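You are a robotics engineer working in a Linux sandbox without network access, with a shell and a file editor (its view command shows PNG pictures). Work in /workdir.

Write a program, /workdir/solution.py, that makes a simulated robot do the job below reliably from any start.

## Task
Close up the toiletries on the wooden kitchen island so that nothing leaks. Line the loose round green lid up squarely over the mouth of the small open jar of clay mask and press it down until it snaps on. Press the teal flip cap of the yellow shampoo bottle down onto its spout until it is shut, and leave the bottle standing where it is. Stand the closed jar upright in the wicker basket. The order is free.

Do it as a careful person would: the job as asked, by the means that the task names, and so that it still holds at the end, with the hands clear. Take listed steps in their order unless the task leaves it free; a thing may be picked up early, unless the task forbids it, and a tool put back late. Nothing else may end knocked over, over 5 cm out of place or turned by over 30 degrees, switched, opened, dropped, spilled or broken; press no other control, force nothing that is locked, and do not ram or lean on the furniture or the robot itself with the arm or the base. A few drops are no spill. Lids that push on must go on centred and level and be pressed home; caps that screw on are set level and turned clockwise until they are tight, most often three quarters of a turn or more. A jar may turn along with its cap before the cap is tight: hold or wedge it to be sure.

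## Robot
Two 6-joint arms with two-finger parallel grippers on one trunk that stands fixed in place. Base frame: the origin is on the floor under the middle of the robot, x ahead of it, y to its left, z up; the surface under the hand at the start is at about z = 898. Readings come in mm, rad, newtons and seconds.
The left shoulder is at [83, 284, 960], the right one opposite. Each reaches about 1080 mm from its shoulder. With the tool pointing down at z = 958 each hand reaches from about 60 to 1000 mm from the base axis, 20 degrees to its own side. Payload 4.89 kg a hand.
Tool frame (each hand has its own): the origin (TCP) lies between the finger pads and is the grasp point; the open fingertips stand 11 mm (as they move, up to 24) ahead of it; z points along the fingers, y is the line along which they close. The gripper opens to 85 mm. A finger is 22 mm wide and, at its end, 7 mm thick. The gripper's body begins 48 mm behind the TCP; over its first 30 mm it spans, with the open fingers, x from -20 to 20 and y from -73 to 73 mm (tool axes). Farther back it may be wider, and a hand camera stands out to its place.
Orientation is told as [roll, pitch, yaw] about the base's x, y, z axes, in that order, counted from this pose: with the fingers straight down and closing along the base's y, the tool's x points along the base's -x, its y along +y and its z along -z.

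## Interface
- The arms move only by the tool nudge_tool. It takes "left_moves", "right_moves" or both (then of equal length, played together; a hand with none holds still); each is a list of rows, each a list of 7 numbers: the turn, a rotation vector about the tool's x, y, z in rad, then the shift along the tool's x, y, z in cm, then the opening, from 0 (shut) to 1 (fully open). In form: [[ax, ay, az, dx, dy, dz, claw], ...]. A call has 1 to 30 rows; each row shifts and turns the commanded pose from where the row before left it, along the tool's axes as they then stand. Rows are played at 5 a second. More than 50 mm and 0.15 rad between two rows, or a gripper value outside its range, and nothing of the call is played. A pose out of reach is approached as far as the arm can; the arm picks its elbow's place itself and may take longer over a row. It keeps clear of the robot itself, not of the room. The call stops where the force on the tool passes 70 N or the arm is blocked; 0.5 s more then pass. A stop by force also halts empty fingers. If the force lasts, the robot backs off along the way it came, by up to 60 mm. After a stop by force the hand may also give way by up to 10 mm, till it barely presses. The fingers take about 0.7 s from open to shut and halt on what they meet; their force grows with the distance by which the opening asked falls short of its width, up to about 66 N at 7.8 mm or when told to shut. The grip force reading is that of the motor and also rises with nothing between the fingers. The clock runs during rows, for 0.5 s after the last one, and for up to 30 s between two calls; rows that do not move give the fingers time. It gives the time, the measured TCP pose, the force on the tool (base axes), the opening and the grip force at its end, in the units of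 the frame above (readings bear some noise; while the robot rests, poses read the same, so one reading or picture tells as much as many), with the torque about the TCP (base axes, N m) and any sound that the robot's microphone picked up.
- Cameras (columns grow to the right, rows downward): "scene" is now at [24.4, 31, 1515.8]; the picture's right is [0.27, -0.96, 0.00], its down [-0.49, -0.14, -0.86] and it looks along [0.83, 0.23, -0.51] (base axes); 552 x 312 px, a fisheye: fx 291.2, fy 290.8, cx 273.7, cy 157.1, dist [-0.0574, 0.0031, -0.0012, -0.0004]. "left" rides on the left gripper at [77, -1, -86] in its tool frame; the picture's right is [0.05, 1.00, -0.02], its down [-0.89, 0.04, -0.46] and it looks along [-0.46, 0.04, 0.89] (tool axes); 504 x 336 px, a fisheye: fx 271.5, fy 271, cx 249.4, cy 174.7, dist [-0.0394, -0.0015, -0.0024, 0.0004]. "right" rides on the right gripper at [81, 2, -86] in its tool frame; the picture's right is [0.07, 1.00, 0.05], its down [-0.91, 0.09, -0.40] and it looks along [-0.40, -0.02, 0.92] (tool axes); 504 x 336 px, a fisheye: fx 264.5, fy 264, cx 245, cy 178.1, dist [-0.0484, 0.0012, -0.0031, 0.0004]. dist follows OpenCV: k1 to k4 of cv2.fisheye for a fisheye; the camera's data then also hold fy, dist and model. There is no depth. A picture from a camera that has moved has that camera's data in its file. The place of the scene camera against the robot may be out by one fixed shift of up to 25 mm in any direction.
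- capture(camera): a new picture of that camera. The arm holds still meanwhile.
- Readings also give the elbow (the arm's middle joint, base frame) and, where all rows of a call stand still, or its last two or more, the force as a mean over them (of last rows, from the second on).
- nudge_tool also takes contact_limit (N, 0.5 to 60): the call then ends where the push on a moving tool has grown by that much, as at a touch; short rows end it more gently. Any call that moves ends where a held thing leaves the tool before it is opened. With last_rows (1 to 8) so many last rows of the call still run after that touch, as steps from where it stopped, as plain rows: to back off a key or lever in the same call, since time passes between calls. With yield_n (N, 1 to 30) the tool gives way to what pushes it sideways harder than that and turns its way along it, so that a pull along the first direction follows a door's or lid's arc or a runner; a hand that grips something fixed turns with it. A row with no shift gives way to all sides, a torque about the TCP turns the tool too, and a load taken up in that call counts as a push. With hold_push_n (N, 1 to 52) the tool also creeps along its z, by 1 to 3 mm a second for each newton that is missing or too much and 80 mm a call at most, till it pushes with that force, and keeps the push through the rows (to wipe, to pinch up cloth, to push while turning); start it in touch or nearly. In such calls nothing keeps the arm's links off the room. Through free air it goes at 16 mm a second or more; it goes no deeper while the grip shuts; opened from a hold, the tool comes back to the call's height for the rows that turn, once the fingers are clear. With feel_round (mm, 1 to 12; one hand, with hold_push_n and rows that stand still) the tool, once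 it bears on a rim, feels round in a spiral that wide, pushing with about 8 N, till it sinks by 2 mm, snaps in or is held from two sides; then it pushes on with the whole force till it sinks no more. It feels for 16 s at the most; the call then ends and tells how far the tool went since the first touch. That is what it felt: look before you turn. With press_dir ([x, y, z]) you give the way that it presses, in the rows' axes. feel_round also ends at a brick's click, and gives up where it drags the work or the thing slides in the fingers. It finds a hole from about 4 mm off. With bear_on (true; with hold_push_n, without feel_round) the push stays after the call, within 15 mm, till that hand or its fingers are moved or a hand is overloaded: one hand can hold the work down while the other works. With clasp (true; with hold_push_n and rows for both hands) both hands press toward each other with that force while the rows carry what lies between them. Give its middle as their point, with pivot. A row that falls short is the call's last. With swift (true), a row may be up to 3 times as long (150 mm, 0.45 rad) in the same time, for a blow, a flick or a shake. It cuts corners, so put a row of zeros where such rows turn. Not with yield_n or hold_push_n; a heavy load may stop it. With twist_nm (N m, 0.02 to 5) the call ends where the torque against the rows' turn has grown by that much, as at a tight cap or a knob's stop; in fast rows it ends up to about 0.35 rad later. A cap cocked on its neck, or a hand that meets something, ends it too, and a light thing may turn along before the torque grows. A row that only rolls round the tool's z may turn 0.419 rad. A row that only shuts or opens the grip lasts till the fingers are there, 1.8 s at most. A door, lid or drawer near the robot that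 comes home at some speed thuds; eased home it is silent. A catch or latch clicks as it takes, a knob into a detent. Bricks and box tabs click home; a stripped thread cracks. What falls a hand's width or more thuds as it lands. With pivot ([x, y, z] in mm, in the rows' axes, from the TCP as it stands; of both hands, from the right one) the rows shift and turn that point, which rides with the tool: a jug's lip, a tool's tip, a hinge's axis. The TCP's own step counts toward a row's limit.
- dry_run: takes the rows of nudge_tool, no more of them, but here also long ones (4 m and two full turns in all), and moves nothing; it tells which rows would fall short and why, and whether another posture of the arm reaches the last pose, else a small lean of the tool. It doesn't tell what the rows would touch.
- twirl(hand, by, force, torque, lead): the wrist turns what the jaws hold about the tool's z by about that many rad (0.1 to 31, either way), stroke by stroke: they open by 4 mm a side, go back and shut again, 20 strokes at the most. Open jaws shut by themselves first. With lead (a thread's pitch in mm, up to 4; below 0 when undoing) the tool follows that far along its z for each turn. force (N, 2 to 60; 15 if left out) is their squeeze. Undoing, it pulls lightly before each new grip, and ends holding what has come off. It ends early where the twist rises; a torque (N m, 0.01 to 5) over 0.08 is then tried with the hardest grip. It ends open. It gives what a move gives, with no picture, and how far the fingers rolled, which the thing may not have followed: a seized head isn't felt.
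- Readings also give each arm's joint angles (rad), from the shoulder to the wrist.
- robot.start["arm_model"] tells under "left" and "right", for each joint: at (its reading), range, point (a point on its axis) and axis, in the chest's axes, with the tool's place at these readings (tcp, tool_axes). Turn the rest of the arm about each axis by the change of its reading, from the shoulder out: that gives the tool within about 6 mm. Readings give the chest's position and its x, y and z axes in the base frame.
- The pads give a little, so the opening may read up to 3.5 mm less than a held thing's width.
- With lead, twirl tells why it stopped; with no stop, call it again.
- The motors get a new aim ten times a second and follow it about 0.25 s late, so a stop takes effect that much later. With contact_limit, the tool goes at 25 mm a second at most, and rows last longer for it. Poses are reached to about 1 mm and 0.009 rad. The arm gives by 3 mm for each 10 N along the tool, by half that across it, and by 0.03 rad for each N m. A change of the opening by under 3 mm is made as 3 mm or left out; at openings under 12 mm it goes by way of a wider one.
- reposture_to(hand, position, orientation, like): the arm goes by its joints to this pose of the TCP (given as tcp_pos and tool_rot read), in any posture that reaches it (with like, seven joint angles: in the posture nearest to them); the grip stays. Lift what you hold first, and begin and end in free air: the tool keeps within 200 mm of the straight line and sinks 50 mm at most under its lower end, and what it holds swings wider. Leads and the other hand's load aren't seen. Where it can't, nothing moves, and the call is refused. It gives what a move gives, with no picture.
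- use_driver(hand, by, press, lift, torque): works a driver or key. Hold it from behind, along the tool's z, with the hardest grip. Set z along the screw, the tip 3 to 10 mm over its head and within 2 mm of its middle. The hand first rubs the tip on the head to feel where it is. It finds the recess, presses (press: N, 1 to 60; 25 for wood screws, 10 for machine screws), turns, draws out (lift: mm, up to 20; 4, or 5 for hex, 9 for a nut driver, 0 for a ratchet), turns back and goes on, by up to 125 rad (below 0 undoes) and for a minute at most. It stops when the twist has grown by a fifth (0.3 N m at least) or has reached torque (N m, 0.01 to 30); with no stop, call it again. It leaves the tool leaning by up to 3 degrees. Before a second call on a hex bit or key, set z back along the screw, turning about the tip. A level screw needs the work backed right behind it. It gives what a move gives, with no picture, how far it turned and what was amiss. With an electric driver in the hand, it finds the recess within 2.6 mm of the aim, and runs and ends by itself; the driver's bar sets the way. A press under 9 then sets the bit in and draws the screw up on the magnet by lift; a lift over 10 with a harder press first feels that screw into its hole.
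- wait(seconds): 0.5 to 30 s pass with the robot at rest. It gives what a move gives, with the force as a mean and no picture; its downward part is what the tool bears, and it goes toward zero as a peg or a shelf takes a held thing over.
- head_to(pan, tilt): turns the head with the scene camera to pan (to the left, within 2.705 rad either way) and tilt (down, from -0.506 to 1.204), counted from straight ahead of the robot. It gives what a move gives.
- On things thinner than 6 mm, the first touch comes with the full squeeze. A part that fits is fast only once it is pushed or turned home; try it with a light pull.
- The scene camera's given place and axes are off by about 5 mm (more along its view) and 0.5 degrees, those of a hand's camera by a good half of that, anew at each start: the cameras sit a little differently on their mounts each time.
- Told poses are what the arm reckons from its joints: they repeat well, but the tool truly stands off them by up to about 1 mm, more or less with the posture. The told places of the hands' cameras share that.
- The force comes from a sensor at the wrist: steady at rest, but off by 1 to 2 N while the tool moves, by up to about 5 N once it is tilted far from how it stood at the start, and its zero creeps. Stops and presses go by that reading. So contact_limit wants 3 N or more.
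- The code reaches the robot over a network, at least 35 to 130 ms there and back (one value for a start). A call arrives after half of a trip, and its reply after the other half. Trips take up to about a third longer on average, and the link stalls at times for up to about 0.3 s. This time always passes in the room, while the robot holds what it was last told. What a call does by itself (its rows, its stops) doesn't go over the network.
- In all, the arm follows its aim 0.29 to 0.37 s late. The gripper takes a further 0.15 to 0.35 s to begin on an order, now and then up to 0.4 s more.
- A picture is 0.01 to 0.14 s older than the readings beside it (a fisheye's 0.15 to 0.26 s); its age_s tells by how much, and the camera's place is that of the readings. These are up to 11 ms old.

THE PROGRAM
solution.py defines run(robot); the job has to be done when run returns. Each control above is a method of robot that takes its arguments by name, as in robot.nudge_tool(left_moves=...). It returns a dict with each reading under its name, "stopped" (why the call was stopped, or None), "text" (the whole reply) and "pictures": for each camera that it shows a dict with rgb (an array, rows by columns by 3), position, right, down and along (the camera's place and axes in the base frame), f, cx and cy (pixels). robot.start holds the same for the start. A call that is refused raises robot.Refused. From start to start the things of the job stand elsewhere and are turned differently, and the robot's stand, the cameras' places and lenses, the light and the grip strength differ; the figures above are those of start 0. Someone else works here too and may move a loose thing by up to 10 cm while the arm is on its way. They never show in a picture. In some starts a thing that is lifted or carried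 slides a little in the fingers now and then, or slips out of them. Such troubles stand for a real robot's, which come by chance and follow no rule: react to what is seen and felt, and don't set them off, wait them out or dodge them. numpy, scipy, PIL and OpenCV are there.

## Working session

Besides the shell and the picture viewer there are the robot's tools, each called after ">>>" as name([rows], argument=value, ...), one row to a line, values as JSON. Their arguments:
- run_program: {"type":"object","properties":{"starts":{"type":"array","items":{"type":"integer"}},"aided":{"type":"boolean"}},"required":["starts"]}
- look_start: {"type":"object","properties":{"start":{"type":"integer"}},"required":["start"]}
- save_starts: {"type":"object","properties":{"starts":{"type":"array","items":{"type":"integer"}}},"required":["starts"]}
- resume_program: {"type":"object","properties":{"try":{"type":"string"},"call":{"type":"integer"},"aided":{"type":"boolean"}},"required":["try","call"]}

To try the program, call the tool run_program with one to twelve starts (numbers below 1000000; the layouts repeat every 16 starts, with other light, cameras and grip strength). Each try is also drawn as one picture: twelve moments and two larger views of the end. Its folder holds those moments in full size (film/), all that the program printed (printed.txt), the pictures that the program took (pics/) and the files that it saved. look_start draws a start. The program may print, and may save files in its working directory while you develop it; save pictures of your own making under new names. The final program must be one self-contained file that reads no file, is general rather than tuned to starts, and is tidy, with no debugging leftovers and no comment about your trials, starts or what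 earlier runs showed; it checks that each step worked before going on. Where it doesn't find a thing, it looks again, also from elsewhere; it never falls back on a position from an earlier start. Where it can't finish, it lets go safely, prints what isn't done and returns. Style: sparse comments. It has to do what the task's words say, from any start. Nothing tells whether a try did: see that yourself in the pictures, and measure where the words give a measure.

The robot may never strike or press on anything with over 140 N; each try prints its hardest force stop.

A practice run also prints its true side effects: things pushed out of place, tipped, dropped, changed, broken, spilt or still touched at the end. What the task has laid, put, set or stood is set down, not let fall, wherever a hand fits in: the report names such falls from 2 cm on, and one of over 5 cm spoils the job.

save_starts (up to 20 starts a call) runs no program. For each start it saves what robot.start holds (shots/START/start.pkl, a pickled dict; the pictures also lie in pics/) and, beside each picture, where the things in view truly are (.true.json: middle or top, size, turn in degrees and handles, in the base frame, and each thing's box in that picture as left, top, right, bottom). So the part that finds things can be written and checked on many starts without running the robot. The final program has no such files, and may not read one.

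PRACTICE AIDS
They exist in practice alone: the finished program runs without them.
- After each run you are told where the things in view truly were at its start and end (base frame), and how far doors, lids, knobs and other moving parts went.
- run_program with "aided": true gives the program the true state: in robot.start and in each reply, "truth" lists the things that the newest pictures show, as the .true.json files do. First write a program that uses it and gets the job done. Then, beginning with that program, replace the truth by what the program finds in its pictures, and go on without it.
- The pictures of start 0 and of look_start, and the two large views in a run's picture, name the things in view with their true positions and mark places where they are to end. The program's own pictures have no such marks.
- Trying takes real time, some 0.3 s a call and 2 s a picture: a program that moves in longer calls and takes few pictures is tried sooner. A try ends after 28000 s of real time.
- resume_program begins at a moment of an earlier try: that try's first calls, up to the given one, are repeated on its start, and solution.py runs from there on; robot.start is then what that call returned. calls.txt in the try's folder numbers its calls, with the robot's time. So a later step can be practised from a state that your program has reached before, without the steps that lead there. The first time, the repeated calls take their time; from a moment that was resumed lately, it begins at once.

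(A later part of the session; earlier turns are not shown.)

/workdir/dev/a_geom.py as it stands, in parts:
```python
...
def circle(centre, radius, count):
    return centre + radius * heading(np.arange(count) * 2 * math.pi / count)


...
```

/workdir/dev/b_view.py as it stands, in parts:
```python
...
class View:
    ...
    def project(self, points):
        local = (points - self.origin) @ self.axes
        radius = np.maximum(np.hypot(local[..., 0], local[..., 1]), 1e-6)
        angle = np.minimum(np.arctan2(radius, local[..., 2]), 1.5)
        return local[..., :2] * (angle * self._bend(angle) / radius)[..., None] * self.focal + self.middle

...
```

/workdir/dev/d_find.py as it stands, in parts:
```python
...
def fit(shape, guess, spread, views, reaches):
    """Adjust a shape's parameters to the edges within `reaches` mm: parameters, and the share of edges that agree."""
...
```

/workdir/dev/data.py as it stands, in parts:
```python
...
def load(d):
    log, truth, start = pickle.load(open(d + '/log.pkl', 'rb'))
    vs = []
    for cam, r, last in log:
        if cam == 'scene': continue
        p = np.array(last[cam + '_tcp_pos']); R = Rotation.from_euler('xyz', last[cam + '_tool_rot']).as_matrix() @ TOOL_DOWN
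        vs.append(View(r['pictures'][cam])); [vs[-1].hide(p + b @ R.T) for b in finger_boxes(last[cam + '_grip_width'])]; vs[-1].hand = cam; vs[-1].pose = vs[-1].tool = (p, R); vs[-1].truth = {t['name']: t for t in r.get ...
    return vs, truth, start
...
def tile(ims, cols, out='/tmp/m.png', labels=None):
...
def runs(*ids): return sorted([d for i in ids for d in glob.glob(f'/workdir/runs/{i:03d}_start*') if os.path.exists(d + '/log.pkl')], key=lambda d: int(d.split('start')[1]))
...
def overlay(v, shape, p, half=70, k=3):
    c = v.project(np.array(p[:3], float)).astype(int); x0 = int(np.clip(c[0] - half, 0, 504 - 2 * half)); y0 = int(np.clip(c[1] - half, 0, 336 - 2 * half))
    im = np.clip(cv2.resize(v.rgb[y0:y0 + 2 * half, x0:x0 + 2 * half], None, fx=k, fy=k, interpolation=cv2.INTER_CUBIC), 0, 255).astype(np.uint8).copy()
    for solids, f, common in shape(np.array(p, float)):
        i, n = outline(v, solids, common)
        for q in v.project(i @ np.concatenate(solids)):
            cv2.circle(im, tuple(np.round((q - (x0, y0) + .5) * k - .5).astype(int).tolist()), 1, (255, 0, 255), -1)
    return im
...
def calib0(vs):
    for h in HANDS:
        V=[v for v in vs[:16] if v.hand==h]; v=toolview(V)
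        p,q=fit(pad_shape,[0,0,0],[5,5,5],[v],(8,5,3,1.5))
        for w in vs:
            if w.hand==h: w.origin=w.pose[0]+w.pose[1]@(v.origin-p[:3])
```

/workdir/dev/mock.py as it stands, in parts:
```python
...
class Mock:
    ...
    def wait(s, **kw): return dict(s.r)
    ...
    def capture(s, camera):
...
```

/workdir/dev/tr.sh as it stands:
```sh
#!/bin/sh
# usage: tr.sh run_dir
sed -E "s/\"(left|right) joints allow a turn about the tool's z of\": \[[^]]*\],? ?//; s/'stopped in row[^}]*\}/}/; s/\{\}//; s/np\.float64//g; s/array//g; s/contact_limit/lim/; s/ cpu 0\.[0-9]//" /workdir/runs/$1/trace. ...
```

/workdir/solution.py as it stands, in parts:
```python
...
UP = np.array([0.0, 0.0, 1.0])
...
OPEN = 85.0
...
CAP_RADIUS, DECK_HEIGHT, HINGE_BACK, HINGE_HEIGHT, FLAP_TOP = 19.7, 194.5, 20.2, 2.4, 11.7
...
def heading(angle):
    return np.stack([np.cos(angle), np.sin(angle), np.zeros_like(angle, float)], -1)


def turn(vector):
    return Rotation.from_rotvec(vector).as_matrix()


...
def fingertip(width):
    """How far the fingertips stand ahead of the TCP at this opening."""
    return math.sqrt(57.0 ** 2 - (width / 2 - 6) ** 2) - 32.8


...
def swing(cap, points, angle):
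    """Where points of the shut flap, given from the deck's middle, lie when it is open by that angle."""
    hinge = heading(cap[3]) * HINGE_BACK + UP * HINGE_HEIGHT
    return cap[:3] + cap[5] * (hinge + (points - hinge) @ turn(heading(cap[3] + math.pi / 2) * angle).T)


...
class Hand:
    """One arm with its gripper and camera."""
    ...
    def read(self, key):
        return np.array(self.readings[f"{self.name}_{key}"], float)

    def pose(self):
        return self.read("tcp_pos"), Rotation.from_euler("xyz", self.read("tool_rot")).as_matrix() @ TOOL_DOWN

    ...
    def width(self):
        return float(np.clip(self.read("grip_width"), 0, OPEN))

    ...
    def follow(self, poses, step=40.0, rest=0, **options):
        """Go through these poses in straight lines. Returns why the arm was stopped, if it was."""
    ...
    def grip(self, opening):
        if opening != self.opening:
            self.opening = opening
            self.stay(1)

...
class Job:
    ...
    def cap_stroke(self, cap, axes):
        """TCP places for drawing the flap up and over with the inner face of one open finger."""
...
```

View /tmp/m.png

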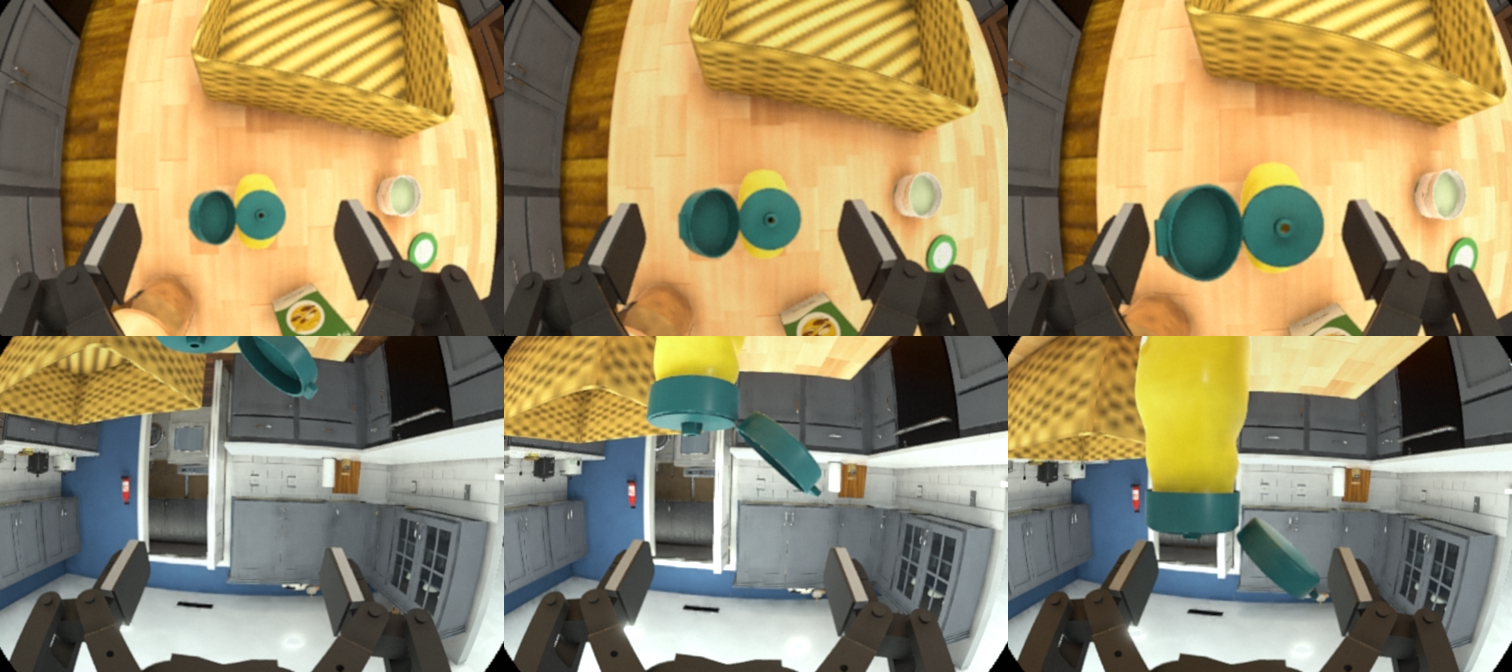

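```bash
cd /workdir && cat dev/e5.py; sed -n 68,76p runs/012_start20/calls.txt | cut -c1-200; cat runs/012_start20/printed.txt | head -20
```

```text
def run(robot):
    robot = Rec(robot)
    try: work(robot)
    finally: robot.save()
def work(robot):
    readings = dict(robot.start)
    hands = [Hand(robot, n, readings) for n in HANDS]
    pl = Planner(hands)
    for h in hands: pl.park(h)
    robot.head_to(pan=0, tilt=0.65); robot.wait(seconds=0.5)
    C = island_middle(View(robot.capture(camera='scene')['pictures']['scene']), 900)
    ST = {'left': [(-260, 60), (-110, 250), (70, 290), (70, 60)], 'right': [(-150, -70), (-120, -270), (90, -290), (150, -70)]}
    pairs = []
    for h in hands:
        for dx, dy in ST[h.name]:
            t = _time.process_time(); pairs.append(pl.stereo(h, C + [dx, dy, 0], 500))
    print('cpu', _time.process_time() - t, [p is None for p in pairs])
    pairs = [p for p in pairs if p]
    level = commonest_height(pairs); T = robot.truth
    print(level, T['lid']['foot_top_z'], [round(commonest_height([p])) for p in pairs])
    pl.terrain = Terrain(pairs, level)
    pl.loose = {'lid': at_height(T['lid']['centre'], level + 9.5), 'jar': at_height(T['clay mask jar']['centre'], level + 49)}
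    pl.terrain.leave_out(pl.loose.values())
    axes = np.array([tool_axes(a) for a in np.arange(0, 6.28, math.pi / 12)])
    def choice(h, name):
        top = pl.loose[name]
        tcps = np.stack([top - axes @ (h.eye + h.upper_ray * 175), top + UP * 36 + 0 * axes[:, 0], top + UP * 5 + 0 * axes[:, 0]], 1)
        c, g = pl.rate(h, tcps, axes, at=name); i = np.argmin(c)
        return c[i], g[i], tcps[i], axes[i]
    h = min(hands, key=lambda h: choice(h, 'lid')[0] + choice(h, 'jar')[0])
    pl.make_way_for(h)
    for name in ('lid', 'jar'):
        c, g, tcps, R = choice(h, name); print(h.name, name, round(c, 1), round(g, 1))
        pl.travel(h, tcps[0], R); h.picture()
        h.follow([(tcps[1], R)], 25); h.picture()
    f = T['junior shampoo bottle flip lid']; piv = np.array(f['pivot']); a = unit(np.array(f['axis'])); u = np.cross(a, UP)
    h = hands[0]; pl.make_way_for(h)
    for eyes in ([piv + UP * 170 + a * k for k in (0, 40, 80, 120)], [piv + a * 140 + UP * k for k in (40, 80, 120)]):
        c, tcps, R = pl.viewpoints(h, piv, eyes); print('cap', round(c, 1))
        if np.isfinite(c): pl.travel(h, tcps[0], R); h.picture()
    pl.park(h)
68 107.8 s capture
69 110.8 s nudge_tool
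70 111.9 s wait
71 112.2 s capture
72 119.0 s nudge_tool
73 122.2 s nudge_tool
74 123.3 s wait
75 123.4 s capture
76 125.1 s nudge_tool
Trouble in trying to shut the flip cap: the shampoo bottle is no longer where it was
Trouble in trying to shut the flip cap: the flip cap is not in sight
Trouble in trying to shut the flip cap: the flip cap is not in sight
Trouble in trying to shut the flip cap: the flip cap is not in sight
Trouble in trying to shut the flip cap: the flip cap is not in sight
Not done: shut the flip cap
```

```bash
cd /workdir && cp solution.py /tmp/solution_v1.py && cat > dev/exp_base.py <<'EOF'

np.set_printoptions(precision=1, suppress=True, linewidth=200)
def bare(robot, name):
    rd = dict(robot.wait(seconds=0.5))
    h = Hand.__new__(Hand); h.robot, h.name, h.readings = robot, name, rd
    h.aim = h.pose(); h.opening = OPEN if h.width() > 80 else 0.0; h.load = []; h.heard = ''
    return h
def peek(robot, h, tag=''):
    r = robot.capture(camera=h.name); T = {t['name']: t for t in r.get('truth') or []}
    b, f = T.get('junior shampoo bottle'), T.get('junior shampoo bottle flip lid')
    print(tag, h.pose()[0], h.read('force'), b and (b['centre'], b['tilt'], b['yaw']), f and (f['now'], f['pivot']), h.heard)
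EOF
cat > dev/x1.py <<'EOF'
def run(robot):
    h = bare(robot, 'left'); axes = h.aim[1]
    cap = np.array([827.5, 39.4, 1086.3, math.radians(40.3), math.radians(129.6), 0.993])
    path = Job.cap_stroke(None, cap, axes)
    peek(robot, h)
    for i in range(3, 20):
        h.follow([(path[i], axes)], 4.5, contact_limit=6, rest=3); peek(robot, h, i)
EOF
cat dev/[a-z]_*.py dev/exp_base.py dev/x1.py > solution.py
```

```text
(no output)
```

>>> resume_program(try="012_start20", call=71, aided=true)

```text
start 20: the program ran to its end; ended at 142 s after 36 calls; force stops 0; side effects: shampoo bottle lid is still touched; picture: runs/013_start20/film.png
truly, at the start (base frame, mm): clay mask jar middle [653.0, -119.0, 917.0], turned -74.0 degrees; junior shampoo bottle flip lid middle [856.0, 63.0, 1101.0], turned to 131.2 degrees (shut 0.0, open 150.0); cart basket top [912.0, -259.0, 899.0], turned 120.0 degrees; lid middle [530.0, -87.0, 897.0], turned -46.0 degrees; spaghetti box middle [676.0, 113.0, 1023.0], turned -115.0 degrees
truly, at the end (base frame, mm): clay mask jar middle [653.0, -119.0, 917.0], turned -74.0 degrees; junior shampoo bottle flip lid middle [824.0, 38.0, 1108.0], turned to 130.5 degrees (shut 0.0, open 150.0); cart basket top [912.0, -259.0, 899.0], turned 120.0 degrees; junior shampoo bottle middle [813.0, 27.0, 991.0], turned -49.0 degrees; spaghetti box middle [676.0, 113.0, 1023.0], turned -115.0 degrees; biscotti canister middle [833.0, 244.0, 973.0], turned 92.0 degrees; wicker basket middle [912.0, -259.0, 962.0], turned 120.0 degrees; lid middle [530.0, -87.0, 897.0], turned -46.0 degrees; left island basket middle [755.0, 86.0, 689.0], slid to 0.0 (shut 0.0, open 240.0)
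truly, parts that move: junior shampoo bottle flip lid turns from 0 (shut) to 150 (open) degrees: 131.2 at the start, 130.5 to 131.3 on the way, 130.5 at the end; left island basket slides from 0 (shut) to 240 (open) mm: 0 at the start, 0 to 0 on the way, 0 at the end
 [ 841.    51.4 1114. ] [ 0.3 -0.7 -1.2] ([827.0, 39.0, 990.0], 0, -49.0) (131.2, [843.0, 52.0, 1088.0]) 
3 [ 832.9   44.8 1114.3] [ 0.8 -0.7 -1.3] ([826.0, 38.0, 990.0], 1, -49.0) (131.3, [840.0, 50.0, 1089.0]) 
4 [ 831.2   43.3 1117. ] [ 0.6 -0.4 -1.9] ([826.0, 37.0, 990.0], 2, -49.0) (131.0, [839.0, 49.0, 1089.0]) 
5 [ 829.6   41.7 1119.7] [ 0.5 -0.7 -2. ] ([825.0, 36.0, 990.0], 2, -49.0) (130.8, [838.0, 47.0, 1090.0]) 
6 [ 827.7   39.8 1121.4] [ 0.9 -0.6 -1.8] ([824.0, 36.0, 991.0], 3, -49.0) (130.7, [836.0, 46.0, 1090.0]) 
7 [ 825.1   38.1 1123.9] [ 0.9 -1.  -1.8] ([823.0, 35.0, 991.0], 4, -49.0) (130.6, [834.0, 44.0, 1090.0]) 
8 [ 822.6   36.5 1125.7] [ 0.8 -0.2 -1.6] ([822.0, 34.0, 991.0], 4, -49.0) (130.6, [832.0, 43.0, 1091.0]) 
9 [ 820.9   34.6 1126.7] [ 0.7 -0.8 -1.4] ([821.0, 33.0, 991.0], 5, -49.0) (130.6, [830.0, 41.0, 1091.0]) 
10 [ 817.8   31.7 1128.3] [ 0.7 -0.5 -1.5] ([820.0, 32.0, 991.0], 6, -49.0) (130.5, [827.0, 39.0, 1091.0]) 
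11 [ 816.9   30.5 1129.4] [ 0.8 -0.4 -1.3] ([819.0, 32.0, 991.0], 6, -49.0) (130.5, [826.0, 38.0, 1091.0]) 
12 [ 815.2   29.6 1130.1] [ 0.7 -0.9 -1.3] ([818.0, 31.0, 991.0], 7, -49.0) (130.5, [825.0, 37.0, 1091.0]) 
13 [ 813.3   28.5 1130.1] [ 1.  -0.6 -1.5] ([818.0, 31.0, 991.0], 7, -49.0) (130.5, [823.0, 36.0, 1091.0]) 
14 [ 811.5   26.7 1130.9] [ 0.7 -0.7 -1.6] ([817.0, 30.0, 991.0], 8, -49.0) (130.5, [821.0, 35.0, 1092.0]) 
15 [ 809.6   25.  1130.8] [ 0.7 -1.  -1.4] ([816.0, 30.0, 991.0], 9, -49.0) (130.5, [820.0, 33.0, 1092.0]) 
16 [ 808.8   23.9 1130.5] [ 0.7 -0.4 -1.5] ([815.0, 29.0, 991.0], 9, -49.0) (130.5, [819.0, 33.0, 1092.0]) 
17 [ 806.5   22.  1130.5] [ 0.7 -0.4 -1.4] ([815.0, 28.0, 991.0], 10, -49.0) (130.5, [817.0, 31.0, 1092.0]) 
18 [ 804.4   20.8 1130.4] [ 0.4 -1.1 -1. ] ([814.0, 28.0, 991.0], 10, -49.0) (130.5, [815.0, 30.0, 1092.0]) 
19 [ 802.3   19.  1129.3] [ 1.  -0.6 -1.6] ([813.0, 27.0, 991.0], 11, -49.0) (130.5, [813.0, 28.0, 1092.0])
```

```bash
cd /workdir && python3 - <<'EOF'
import glob, json
out=[]
for d in sorted(glob.glob('shots/*'), key=lambda d:int(d.split('/')[1])):
    T={}
    for f in glob.glob(d+'/pics/*.true.json'):
        j=json.load(open(f)); j=j if isinstance(j,list) else j.get('things',j)
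        for t in j: T[t['name']]=t
    f=T.get('junior shampoo bottle flip lid'); b=T.get('junior shampoo bottle')
    if f and b: out.append(f"{d[6:]}:{b['centre'][:2]} y{b['yaw']:.0f} a{f['now']:.0f}".replace('.0',''))
print('; '.join(out))
EOF
cat >> dev/exp_base.py <<'EOF'
def pinch_pose(cap, axes0, alpha, w, gap=0.0):
    back = heading(cap[3]); R = turn(-alpha * heading(cap[3] + math.pi / 2)); axes = R @ axes0
    A = cap[:3] - back * (CAP_RADIUS + gap) - UP * 8
    return A + R @ back * w / 2 - axes @ (-11 * np.clip(2 * axes0[2, 0], -1, 1), 0, fingertip(w)), axes
def pinch_for(cap, angle, s):
    back = heading(cap[3]); A = cap[:3] - back * CAP_RADIUS - UP * 8
    d = swing(cap, UP * FLAP_TOP - back * CAP_RADIUS, angle) - A; n = np.linalg.norm(d)
    return math.atan2(d[2], d @ back) - math.asin(s / n), math.sqrt(n * n - s * s)
EOF
cat > dev/x1.py <<'EOF'
def run(robot):
    h = bare(robot, 'left'); axes = h.aim[1]
    cap = np.array([827.5, 39.4, 1086.3, math.radians(40.3), math.radians(129.6), 0.993])
    p, R = pinch_pose(cap, axes, 0, 85, 6)
    h.follow([(p + UP * 18, R), (p, R)], 4, contact_limit=6); peek(robot, h)
    for w in np.arange(76, 50, -3.1):
        h.opening = w
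        h.follow([pinch_pose(cap, axes, 0, w)], 4.5, rest=3); peek(robot, h, (round(w), h.width(), float(h.read('grasp_force'))))
    h.grip(85); peek(robot, h)
EOF
cat dev/[a-z]_*.py dev/exp_base.py dev/x1.py > solution.py
```

```text
11:[656, 384] y-38 a131; 15:[756, 264] y-42 a139; 108:[767, 241] y-42 a106; 111:[756, 264] y-42 a139
```

>>> resume_program(try="012_start20", call=71, aided=true)

```text
start 20: the program ran to its end; ended at 132 s after 23 calls; force stops 0; side effects: shampoo bottle is still touched; picture: runs/014_start20/film.png
truly, at the start (base frame, mm): clay mask jar middle [653.0, -119.0, 917.0], turned -74.0 degrees; junior shampoo bottle flip lid middle [856.0, 63.0, 1101.0], turned to 131.2 degrees (shut 0.0, open 150.0); cart basket top [912.0, -259.0, 899.0], turned 120.0 degrees; lid middle [530.0, -87.0, 897.0], turned -46.0 degrees; spaghetti box middle [676.0, 113.0, 1023.0], turned -115.0 degrees
truly, at the end (base frame, mm): clay mask jar middle [653.0, -119.0, 917.0], turned -74.0 degrees; junior shampoo bottle flip lid middle [830.0, 43.0, 1109.0], turned to 80.1 degrees (shut 0.0, open 150.0); cart basket top [912.0, -259.0, 899.0], turned 120.0 degrees; junior shampoo bottle middle [811.0, 26.0, 990.0], turned -49.0 degrees; spaghetti box middle [676.0, 113.0, 1023.0], turned -115.0 degrees; biscotti canister middle [833.0, 244.0, 973.0], turned 92.0 degrees; wicker basket middle [912.0, -259.0, 962.0], turned 120.0 degrees; lid middle [530.0, -87.0, 897.0], turned -46.0 degrees; left island basket middle [755.0, 86.0, 689.0], slid to 0.0 (shut 0.0, open 240.0)
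truly, parts that move: junior shampoo bottle flip lid turns from 0 (shut) to 150 (open) degrees: 131.2 at the start, 80.1 to 131.2 on the way, 80.1 at the end; left island basket slides from 0 (shut) to 240 (open) mm: 0 at the start, 0 to 0 on the way, 0 at the end
 [ 841.6   47.7 1094.4] [ 0.6 -0.9 -1.3] ([827.0, 39.0, 990.0], 0, -49.0) (131.2, [843.0, 52.0, 1088.0]) 
(76, 76.5, 0.1) [ 842.7   49.9 1096.1] [ 0.2 -1.1 -1.9] ([828.0, 39.0, 990.0], 0, -49.0) (131.2, [844.0, 53.0, 1088.0]) 
(73, 74.1, 3.8) [ 840.5   49.9 1097.5] [ 0.5 -1.  -0.2] ([826.0, 38.0, 990.0], 1, -50.0) (128.4, [843.0, 53.0, 1088.0]) 
(70, 69.6, 0.0) [ 838.5   49.  1097.4] [ 0.4 -0.9 -1.6] ([819.0, 32.0, 991.0], 7, -48.0) (100.8, [844.0, 54.0, 1086.0]) 
(67, 66.9, 0.0) [ 837.7   48.3 1098.5] [ 0.8 -0.5 -1.7] ([819.0, 32.0, 991.0], 8, -48.0) (100.8, [844.0, 54.0, 1086.0]) 
(64, 63.6, 0.1) [ 835.6   48.1 1099.6] [ 0.9 -0.8 -1.8] ([819.0, 32.0, 991.0], 7, -48.0) (100.5, [844.0, 54.0, 1086.0]) 
(61, 60.9, 0.2) [ 834.7   47.2 1099.7] [ 0.4 -1.  -1.7] ([818.0, 33.0, 991.0], 8, -49.0) (94.0, [843.0, 55.0, 1086.0]) 
(57, 57.6, 0.1) [ 832.9   47.2 1100.5] [ 0.2 -1.  -1.5] ([819.0, 32.0, 991.0], 7, -48.0) (88.1, [844.0, 54.0, 1086.0]) 
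(54, 54.9, 0.0) [ 831.6   46.2 1100.6] [ 0.4 -0.5 -1.5] ([819.0, 32.0, 991.0], 8, -48.0) (87.7, [844.0, 54.0, 1086.0]) 
(51, 51.6, 0.0) [ 830.9   45.1 1101.6] [ 0.4 -0.8 -1.3] ([819.0, 32.0, 991.0], 8, -48.0) (80.1, [844.0, 54.0, 1086.0]) 
 [ 829.7   45.3 1101.7] [ 0.3 -1.1 -1.8] ([811.0, 26.0, 990.0], 2, -49.0) (80.1, [829.0, 42.0, 1088.0])
```

```bash
cd /workdir && python3 - <<'EOF'
exec(open('/workdir/dev/data.py').read())
out={}
for d in runs(5,6,7,9,12):
    log,_,st=pickle.load(open(d+'/log.pkl','rb'))
    for cam,r,last in log:
        T={t['name']:t for t in r.get('truth') or []}
        f=T.get('junior shampoo bottle flip lid'); b=T.get('junior shampoo bottle')
        if f and b:
            n=int(d.split('start')[1]); out[n]=f"{n}:{b['centre'][:2]} y{b['yaw']:.0f} a{f['now']:.0f}".replace('.0',''); break
print('; '.join(out[k] for k in sorted(out,key=lambda k:(k%16,k))))
EOF
cat > dev/x1.py <<'EOF'
def run(robot):
    h = bare(robot, 'left'); axes = h.aim[1]
    cap = np.array([827.5, 39.4, 1086.3, math.radians(40.3), math.radians(129.6), 0.993])
    p, R = pinch_pose(cap, axes, 0, 85, 6)
    h.follow([(p + UP * 18, R), (p, R)], 4, contact_limit=6); peek(robot, h)
    for angle in (129.6, 102, 80):
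        a0, w = pinch_for(cap, math.radians(angle), 33); w += 1
        h.follow([pinch_pose(cap, axes, a0, h.opening, (h.opening - w) / 2)], 4.5)
        h.opening = w
        h.follow([pinch_pose(cap, axes, a0, w)], 4.5, rest=3); peek(robot, h, ('closed', round(a0, 2), round(w), h.width(), float(h.read('grasp_force'))))
        for a in np.linspace(a0, 0.62, 7)[1:]:
            h.follow([pinch_pose(cap, axes, a, w)], 2); peek(robot, h, (round(a, 2), float(h.read('grasp_force'))))
    h.grip(85); peek(robot, h)
EOF
cat dev/[a-z]_*.py dev/exp_base.py dev/x1.py > solution.py
```

```text
0:[855, 398] y-40 a110; 16:[855, 399] y-40 a110; 1:[883, -9] y-47 a130; 17:[883, -9] y-47 a130; 2:[942, 219] y-50 a107; 18:[942, 219] y-50 a107; 114:[942, 219] y-50 a107; 3:[941, 263] y-48 a130; 19:[941, 263] y-48 a130; 115:[941, 263] y-48 a130; 4:[827, 39] y-49 a131; 20:[827, 39] y-49 a131; 5:[882, 32] y-47 a146; 21:[882, 32] y-47 a146; 6:[701, 364] y-38 a148; 7:[893, 195] y-49 a148; 23:[893, 195] y-49 a148; 103:[893, 196] y-49 a148; 8:[845, -55] y-52 a133; 24:[845, -55] y-52 a133; 104:[845, -55] y-52 a133; 9:[869, 49] y-45 a124; 25:[869, 49] y-45 a124; 10:[925, 42] y-49 a103; 26:[925, 42] y-49 a103; 106:[925, 42] y-49 a103; 11:[656, 384] y-38 a131; 12:[767, 241] y-42 a106; 28:[767, 241] y-42 a106; 13:[952, -70] y-52 a139; 29:[952, -70] y-52 a139; 109:[952, -70] y-52 a139; 14:[911, 323] y-41 a105; 110:[911, 323] y-41 a105; 15:[756, 264] y-42 a139
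```

>>> resume_program(try="012_start20", call=71, aided=true)

```text
start 20: the program ran to its end; ended at 150 s after 50 calls; force stops 0; side effects: shampoo bottle tipped; shampoo bottle was pushed out of place; picture: runs/015_start20/film.png
truly, at the start (base frame, mm): clay mask jar middle [653.0, -119.0, 917.0], turned -74.0 degrees; junior shampoo bottle flip lid middle [856.0, 63.0, 1101.0], turned to 131.2 degrees (shut 0.0, open 150.0); cart basket top [912.0, -259.0, 899.0], turned 120.0 degrees; lid middle [530.0, -87.0, 897.0], turned -46.0 degrees; spaghetti box middle [676.0, 113.0, 1023.0], turned -115.0 degrees
truly, at the end (base frame, mm): clay mask jar middle [653.0, -119.0, 917.0], turned -74.0 degrees; junior shampoo bottle flip lid middle [915.0, -52.0, 917.0], turned to 4.9 degrees (shut 0.0, open 150.0); cart basket top [912.0, -259.0, 899.0], turned 120.0 degrees; spaghetti box middle [676.0, 113.0, 1023.0], turned -115.0 degrees; junior shampoo bottle middle [817.0, -88.0, 915.0], turned 110.0 degrees; biscotti canister middle [833.0, 244.0, 973.0], turned 92.0 degrees; wicker basket middle [912.0, -259.0, 962.0], turned 120.0 degrees; lid middle [530.0, -87.0, 897.0], turned -46.0 degrees; left island basket middle [755.0, 86.0, 689.0], slid to 0.0 (shut 0.0, open 240.0)
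truly, parts that move: junior shampoo bottle flip lid turns from 0 (shut) to 150 (open) degrees: 131.2 at the start, 4.9 to 131.2 on the way, 4.9 at the end; left island basket slides from 0 (shut) to 240 (open) mm: 0 at the start, 0 to 0 on the way, 0 at the end
 38.0, 990.0], 1, -49.0) (115.0, [843.0, 53.0, 1088.0]) 
(np.float64(0.32), 0.3) [ 835.1   44.9 1107.7] [ 1.2 -1.  -2.1] ([826.0, 38.0, 990.0], 1, -49.0) (109.5, [843.0, 53.0, 1088.0]) 
(np.float64(0.42), 0.2) [ 833.1   43.  1110.2] [ 1.2 -1.  -1.6] ([826.0, 38.0, 990.0], 1, -49.0) (104.7, [843.0, 53.0, 1088.0]) 
(np.float64(0.52), 0.2) [ 830.4   40.6 1113.1] [ 0.7 -0.9 -1.4] ([826.0, 38.0, 990.0], 1, -49.0) (102.4, [843.0, 52.0, 1088.0]) 
(np.float64(0.62), 0.1) [ 827.6   38.3 1115.1] [ 0.8 -1.2 -1.1] ([826.0, 38.0, 990.0], 1, -49.0) (100.3, [843.0, 52.0, 1088.0]) 
('closed', 0.23, 67, 67.2, 0.0) [ 833.1   45.1 1105.2] [ 1.2 -0.9 -1.6] ([817.0, -88.0, 915.0], 89, 110.0) (4.9, [909.0, -54.0, 937.0]) 
(np.float64(0.29), 0.0) [ 832.1   44.1 1107.3] [ 0.2 -0.6 -1.2] ([817.0, -88.0, 915.0], 89, 110.0) (4.9, [909.0, -54.0, 937.0]) 
(np.float64(0.36), 0.0) [ 830.6   43.3 1109.2] [ 0.5 -0.9 -1.4] ([817.0, -88.0, 915.0], 89, 110.0) (4.9, [909.0, -54.0, 937.0]) 
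(np.float64(0.42), 0.2) [ 829.1   41.2 1110.5] [ 0.6 -1.  -1.2] ([817.0, -88.0, 915.0], 89, 110.0) (4.9, [909.0, -54.0, 937.0]) 
(np.float64(0.49), 0.1) [ 827.5   39.8 1112. ] [ 1.1 -1.1 -1.1] ([817.0, -88.0, 915.0], 89, 110.0) (4.9, [909.0, -54.0, 937.0]) 
(np.float64(0.55), 0.0) [ 825.9   38.4 1112.6] [ 0.8 -0.9 -1.2] ([817.0, -88.0, 915.0], 89, 110.0) (4.9, [909.0, -54.0, 937.0]) 
(np.float64(0.62), 0.2) [ 824.    37.6 1115.2] [ 1.1 -1.2 -0.6] ([817.0, -88.0, 915.0], 89, 110.0) (4.9, [909.0, -54.0, 937.0]) 
('closed', 0.36, 58, 57.9, 0.0) [ 826.2   41.  1109.3] [ 0.1 -1.7 -1.5] ([817.0, -88.0, 915.0], 89, 110.0) (4.9, [909.0, -54.0, 937.0]) 
(np.float64(0.4), 0.0) [ 824.5   40.  1110.2] [ 1.1 -1.4 -1.2] ([817.0, -88.0, 915.0], 89, 110.0) (4.9, [909.0, -54.0, 937.0]) 
(np.float64(0.45), 0.1) [ 824.2   38.9 1111. ] [ 1.  -1.3 -1.5] ([817.0, -88.0, 915.0], 89, 110.0) (4.9, [909.0, -54.0, 937.0]) 
(np.float64(0.49), 0.2) [ 822.8   37.7 1111.9] [ 0.3 -1.3 -1.6] ([817.0, -88.0, 915.0], 89, 110.0) (4.9, [909.0, -54.0, 937.0]) 
(np.float64(0.53), 0.2) [ 821.9   36.8 1112.4] [ 0.8 -1.3 -1.2] ([817.0, -88.0, 915.0], 89, 110.0) (4.9, [909.0, -54.0, 937.0]) 
(np.float64(0.58), 0.0) [ 820.5   35.5 1112.1] [ 0.5 -0.8 -0.9] ([817.0, -88.0, 915.0], 89, 110.0) (4.9, [909.0, -54.0, 937.0]) 
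(np.float64(0.62), 0.1) [ 818.9   35.1 1112.9] [ 0.9 -1.5 -1. ] ([817.0, -88.0, 915.0], 89, 110.0) (4.9, [909.0, -54.0, 937.0]) 
 [ 818.9   35.1 1112.8] [ 0.9 -1.8 -0.9] ([817.0, -88.0, 915.0], 89, 110.0) (4.9, [909.0, -54.0, 937.0])
```

```bash
cd /workdir && head -5 runs/015_start20/printed.txt; python3 - <<'EOF'
exec(open('/workdir/dev/data.py').read())
ims=[]
for d,ks in (('012_start29',(19,20)),('012_start20',(20,))):
    vs,T,st=load('/workdir/runs/'+d); calib0(vs)
    for k in ks:
        v=vs[k]; f=v.truth['junior shampoo bottle flip lid']; b=v.truth['junior shampoo bottle']
        g=np.array([*b['centre'][:2],b['foot_top_z'][1],math.radians(b['yaw']+90),math.radians(f['now']),1])
        cap,q=fit(cap_shape,g,[10,10,3,.2,.4,.001],[v],(7.,4.,2.)); print(cap-g,q)
        half=110;K=3
        im=overlay(v,cap_shape,cap,half,K)
        c=v.project(cap[:3]).astype(int); x0=int(np.clip(c[0]-half,0,504-2*half)); y0=int(np.clip(c[1]-half,0,336-2*half))
        for r,z,col in ((23.7,2.4,(255,0,0)),(23.7,11.7,(255,255,0)),(19.7,11.7,(255,255,255))):
            q=v.project(swing(cap,UP*z-heading(cap[3])*r,cap[4])); cv2.circle(im,tuple(np.round((q-(x0,y0)+.5)*K-.5).astype(int).tolist()),3,col,-1)
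        ims.append(im[150:,150:])
tile(ims,3)
EOF
```

```text
 [ 841.6   47.7 1094.4] [ 0.6 -0.9 -1.3] ([827.0, 39.0, 990.0], 0, -49.0) (131.2, [843.0, 52.0, 1088.0]) 
('closed', 0.03, 74, 74.4, 0.5) [ 840.5   49.5 1097.9] [ 0.  -0.9 -1.8] ([826.0, 38.0, 990.0], 1, -49.0) (127.2, [843.0, 53.0, 1088.0]) 
(np.float64(0.13), 0.5) [ 839.1   49.2 1102.1] [ 0.7 -1.2 -1.4] ([826.0, 38.0, 990.0], 1, -49.0) (121.2, [843.0, 53.0, 1088.0]) 
(np.float64(0.23), 0.1) [ 837.    47.3 1105. ] [ 1.  -1.  -1.9] ([826.0, 38.0, 990.0], 1, -49.0) (115.0, [843.0, 53.0, 1088.0]) 
(np.float64(0.32), 0.3) [ 835.1   44.9 1107.7] [ 1.2 -1.  -2.1] ([826.0, 38.0, 990.0], 1, -49.0) (109.5, [843.0, 53.0, 1088.0]) 
[-1.15  0.95  0.26  0.   -0.    0.  ] 0.8020833333333334
[-0.73 -1.07  2.   -0.08 -0.04 -0.  ] 0.5913978494623656
[ 0.79  0.02 -0.16 -0.01 -0.1  -0.  ] 0.872093023255814
```

View /tmp/m.png

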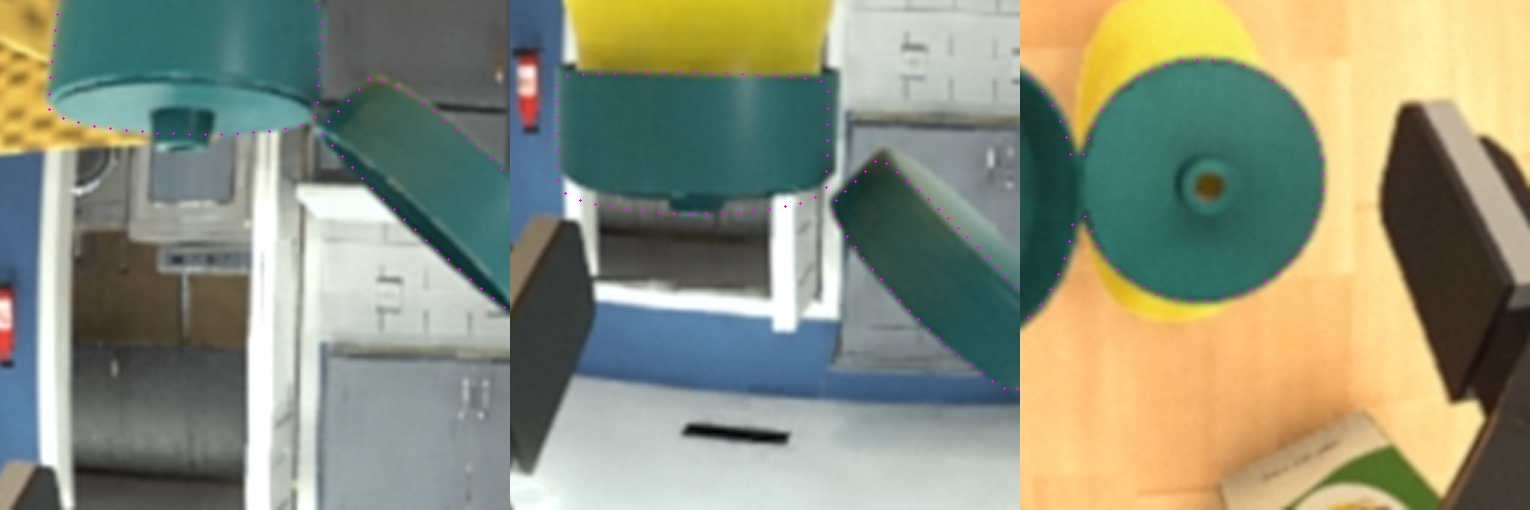

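```bash
cd /workdir && python3 - <<'EOF'
exec(open('/workdir/dev/data.py').read())
ims=[]
for d,ks in (('012_start29',(19,20)),('012_start20',(20,))):
    vs,T,st=load('/workdir/runs/'+d); calib0(vs)
    f=vs[19].truth['junior shampoo bottle flip lid']; b=vs[19].truth['junior shampoo bottle']
    g=np.array([*b['centre'][:2],b['foot_top_z'][1],math.radians(b['yaw']+90),math.radians(f['now']),1])
    for k in ks:
        v=vs[k]
        cap,q=fit(cap_shape,g,[10,10,3,.002,.004,.001],[v],(4.,2.)); print(cap-g,q)
        half=50;K=5
        c=v.project(swing(cap,-heading(cap[3])*8+UP*7,cap[4])).astype(int); x0=int(np.clip(c[0]-half,0,504-2*half)); y0=int(np.clip(c[1]-half,0,336-2*half))
        im=np.clip(cv2.resize(v.rgb[y0:y0+2*half,x0:x0+2*half],None,fx=K,fy=K,interpolation=cv2.INTER_CUBIC),0,255).astype(np.uint8).copy()
        for r,z,col in ((23.7,2.4,(255,0,0)),(23.7,11.7,(255,255,0)),(19.7,11.7,(255,255,255)),(19.7,2.4,(255,0,255))):
            q=v.project(swing(cap,UP*z-heading(cap[3])*r,cap[4])); cv2.circle(im,tuple(np.round((q-(x0,y0)+.5)*K-.5).astype(int).tolist()),3,col,-1)
        ims.append(im)
tile(ims,3)
EOF
```

```text
[-1.13  0.86  0.24  0.   -0.    0.  ] 0.78125
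[ 0.43 -1.4   1.83 -0.    0.   -0.  ] 0.4421052631578947
[ 0.42 -0.1  -1.11  0.   -0.   -0.  ] 0.8235294117647058
```

View /tmp/m.png

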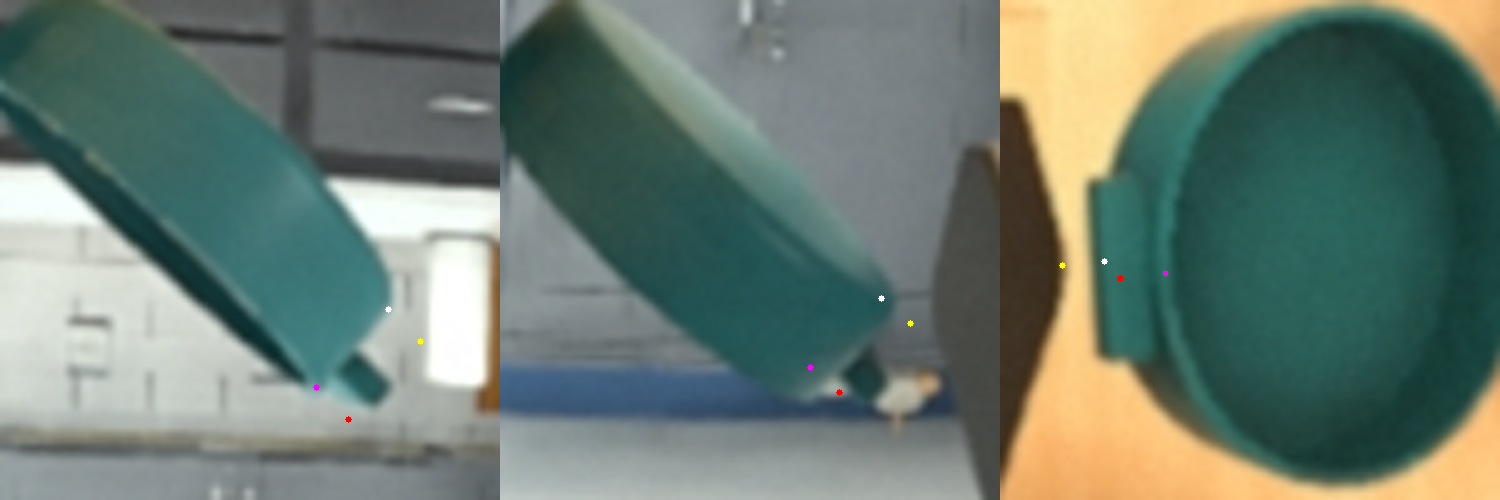

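```bash
cd /workdir && dev/tr.sh 012_start21 | grep -B4 -A7 "!! close_jar" | grep -E "lim': (4|10|20|33|46)|look|!!" | cut -c1-150; for s in 17 23 0 24; do echo == $s; dev/tr.sh 012_start$s | grep -B5 "'snap\|snap'" | grep lim | cut -c1-150; done; python3 - <<'EOF'
import pickle,glob
for d in sorted(glob.glob('/workdir/runs/012_start*')):
    log,_,st=pickle.load(open(d+'/log.pkl','rb'))
    print(d[-7:], [(last[c+'_grip_width'], last[c+'_grasp_force']) for c,r,last in log if c!='scene' and last[c+'_grip_width']<80][:1], end='; ')
EOF
```

```text
109 t178 l 12 {'lim': 4} [709.8 115.9 959.8] F [-0.3  0.1  0.9] w 71.0  stopped in row 11 (left hand): touch
110 t180 l 10 {'lim': 10} [710.  115.7 959.8] F [ 0.  -0.3  1.3] w 71.0  stopped in row 8 (left hand): touch
111 t183 l 14 {'lim': 20} [709.8 115.6 953.1] F [ 0.1 -1.9 14.2] w 70.7  
  !! close_jar the lid did not snap on
  >> look (([ 0.7, -0.1,  2.9]), ([  0.3,   0.1, -57.3]), ([ 583.6,  -31.4, 1026.6]))
199 t324 l 12 {'lim': 4} [709.4 116.8 959.9] F [ 0.6 -1.1  1.2] w 71.7  stopped in row 11 (left hand): touch
200 t326 l 10 {'lim': 10} [709.5 117.3 959.9] F [ 0.3 -1.   1.6] w 71.7  stopped in row 8 (left hand): touch
201 t330 l 14 {'lim': 20} [709.7 117.1 952.1] F [ 1.1  0.  13.7] w 71.7  
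  !! close_jar the lid did not snap on
  >> look (([-0.2, -0.5,  1.7]), ([  0.4,   0.6, -57.3]), ([ 615.2,    0.5, 1027.3]))
285 t468 l 12 {'lim': 4} [709.9 115.9 959.5] F [-0.9 -0.3  0.5] w 72.0  stopped in row 10 (left hand): touch
286 t470 l 10 {'lim': 10} [709.9 115.8 959.4] F [-1.  -0.3  1.3] w 72.0  stopped in row 7 (left hand): touch
287 t473 l 14 {'lim': 20} [709.9 115.9 952.5] F [-0.7 -1.2 14.3] w 71.7  
  !! close_jar the lid did not snap on
  >> look (([ 0.2, -0.1,  2.3]), ([  0.3,   0.4, -57.3]), ([ 616.8,    0.1, 1025.9]))
374 t609 l 12 {'lim': 4} [709.2 116.7 960.1] F [ 0.4 -0.3  0.7] w 71.7  stopped in row 11 (left hand): touch
375 t612 l 10 {'lim': 10} [709.4 116.6 960.1] F [ 0.1 -0.5  1. ] w 71.7  stopped in row 8 (left hand): touch
376 t615 l 14 {'lim': 20} [709.1 117.  950.4] F [-0.5 -0.1 10.6] w 71.7  
  !! close_jar the lid did not snap on
  >> look (([-0.8, -0.2,  0.8]), ([  0.9,   0.4, -57.3]), ([ 616.8,    0.9, 1029.2]))
464 t754 l 12 {'lim': 4} [710.5 115.6 959.9] F [0. 0. 1.] w 71.7  stopped in row 11 (left hand): touch
465 t757 l 10 {'lim': 10} [710.4 115.5 959.9] F [0.1 0.2 1.1] w 71.7  stopped in row 7 (left hand): touch
466 t760 l 14 {'lim': 20} [710.7 115.  953. ] F [-1.4  0.8 13.5] w 71.0  
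  !! close_jar the lid did not snap on
  >> look (([ 1.1, -0. ,  3. ]), ([  0.7,   0.3, -57.3]), ([ 616. ,    0.6, 1026.3]))
== 17
111 t195 l 12 {'lim': 4} [ 581.7 -212.6  968.9] F [ 0.4 -0.7  1.3] w 71.7  stopped in row 11 (left hand): touch
112 t197 l 10 {'lim': 10} [ 581.7 -212.2  968.8] F [ 0.  -0.8  1.7] w 71.7  stopped in row 8 (left hand): touch
113 t200 l 14 {'lim': 20} [ 581.9 -212.4  968.8] F [ 0.  -0.9  1.9] w 71.7  stopped in row 14 (left hand): touch
114 t205 l 20 {'lim': 33} [ 582.  -212.4  968.8] F [0.5 0.4 3.3] w 71.7  stopped in row 20 (left hand): touch
115 t211 l 25 {'lim': 46} [ 582.5 -212.7  967.5] F [-0.7 -0.1 46.1] w 71.7 {'heard': 'snap'} 
== 23
107 t171 l 5 {'lim': 5} [837.9 124.7 982.7] F [-0.8  0.1 -0.1] w 72.1  
108 t174 l 12 {'lim': 4} [838.  124.6 972.9] F [-0.2 -0.1  0.8] w 72.1  stopped in row 10 (left hand): touch
109 t176 l 10 {'lim': 10} [837.9 124.7 972.9] F [-0.6 -0.4  1.6] w 72.1  stopped in row 8 (left hand): touch
110 t179 l 14 {'lim': 20} [837.8 124.7 972.8] F [-0.1  0.1  0.8] w 72.1  stopped in row 13 (left hand): touch
111 t183 l 20 {'lim': 33} [837.9 124.6 972.7] F [-1.2  0.2  4.1] w 72.1  stopped in row 20 (left hand): touch
112 t189 l 25 {'lim': 46} [838.1 124.8 970.8] F [-2.4  3.8 41.5] w 72.1 {'heard': 'snap'} 
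== 0
110 t183 l 12 {'lim': 4} [735.4 425.6 961.4] F [-0.9  0.   1.3] w 71.9  stopped in row 10 (left hand): touch
111 t185 l 10 {'lim': 10} [735.8 425.5 961.4] F [-0.8 -0.2  1.4] w 71.9  stopped in row 8 (left hand): touch
112 t188 l 14 {'lim': 20} [736.4 425.7 960. ] F [-0.9  0.   2.3] w 71.9 {'heard': 'snap', } stopped in row 13 (left hand): touch
== 24
111 t190 r 12 {'lim': 4} [ 680.8 -221.5  962.4] F [-0.2  0.2  1.7] w 71.0  stopped in row 11 (right hand): touch
112 t192 r 10 {'lim': 10} [ 681.1 -221.5  962.4] F [0.1 0.3 1.9] w 71.0  stopped in row 8 (right hand): touch
113 t195 r 14 {'lim': 20} [ 681.1 -221.5  961.2] F [0.  0.5 2. ] w 71.0 {'heard': 'snap', } stopped in row 13 (right hand): touch
_start0 [(71.9, 64.7)]; start17 [(71.7, 80.2)]; start18 [(71.3, 30.6)]; start19 [(70.7, 47.6)]; start20 [(71.1, 85.0)]; start21 [(71.0, 19.5)]; start23 [(72.1, 66.2)]; start24 [(71.0, 65.6)]; start25 [(71.7, 81.9)]; start26 [(70.7, 79.2)]; start28 [(70.4, 49.8)]; start29 [(71.4, 86.6)]; 
```

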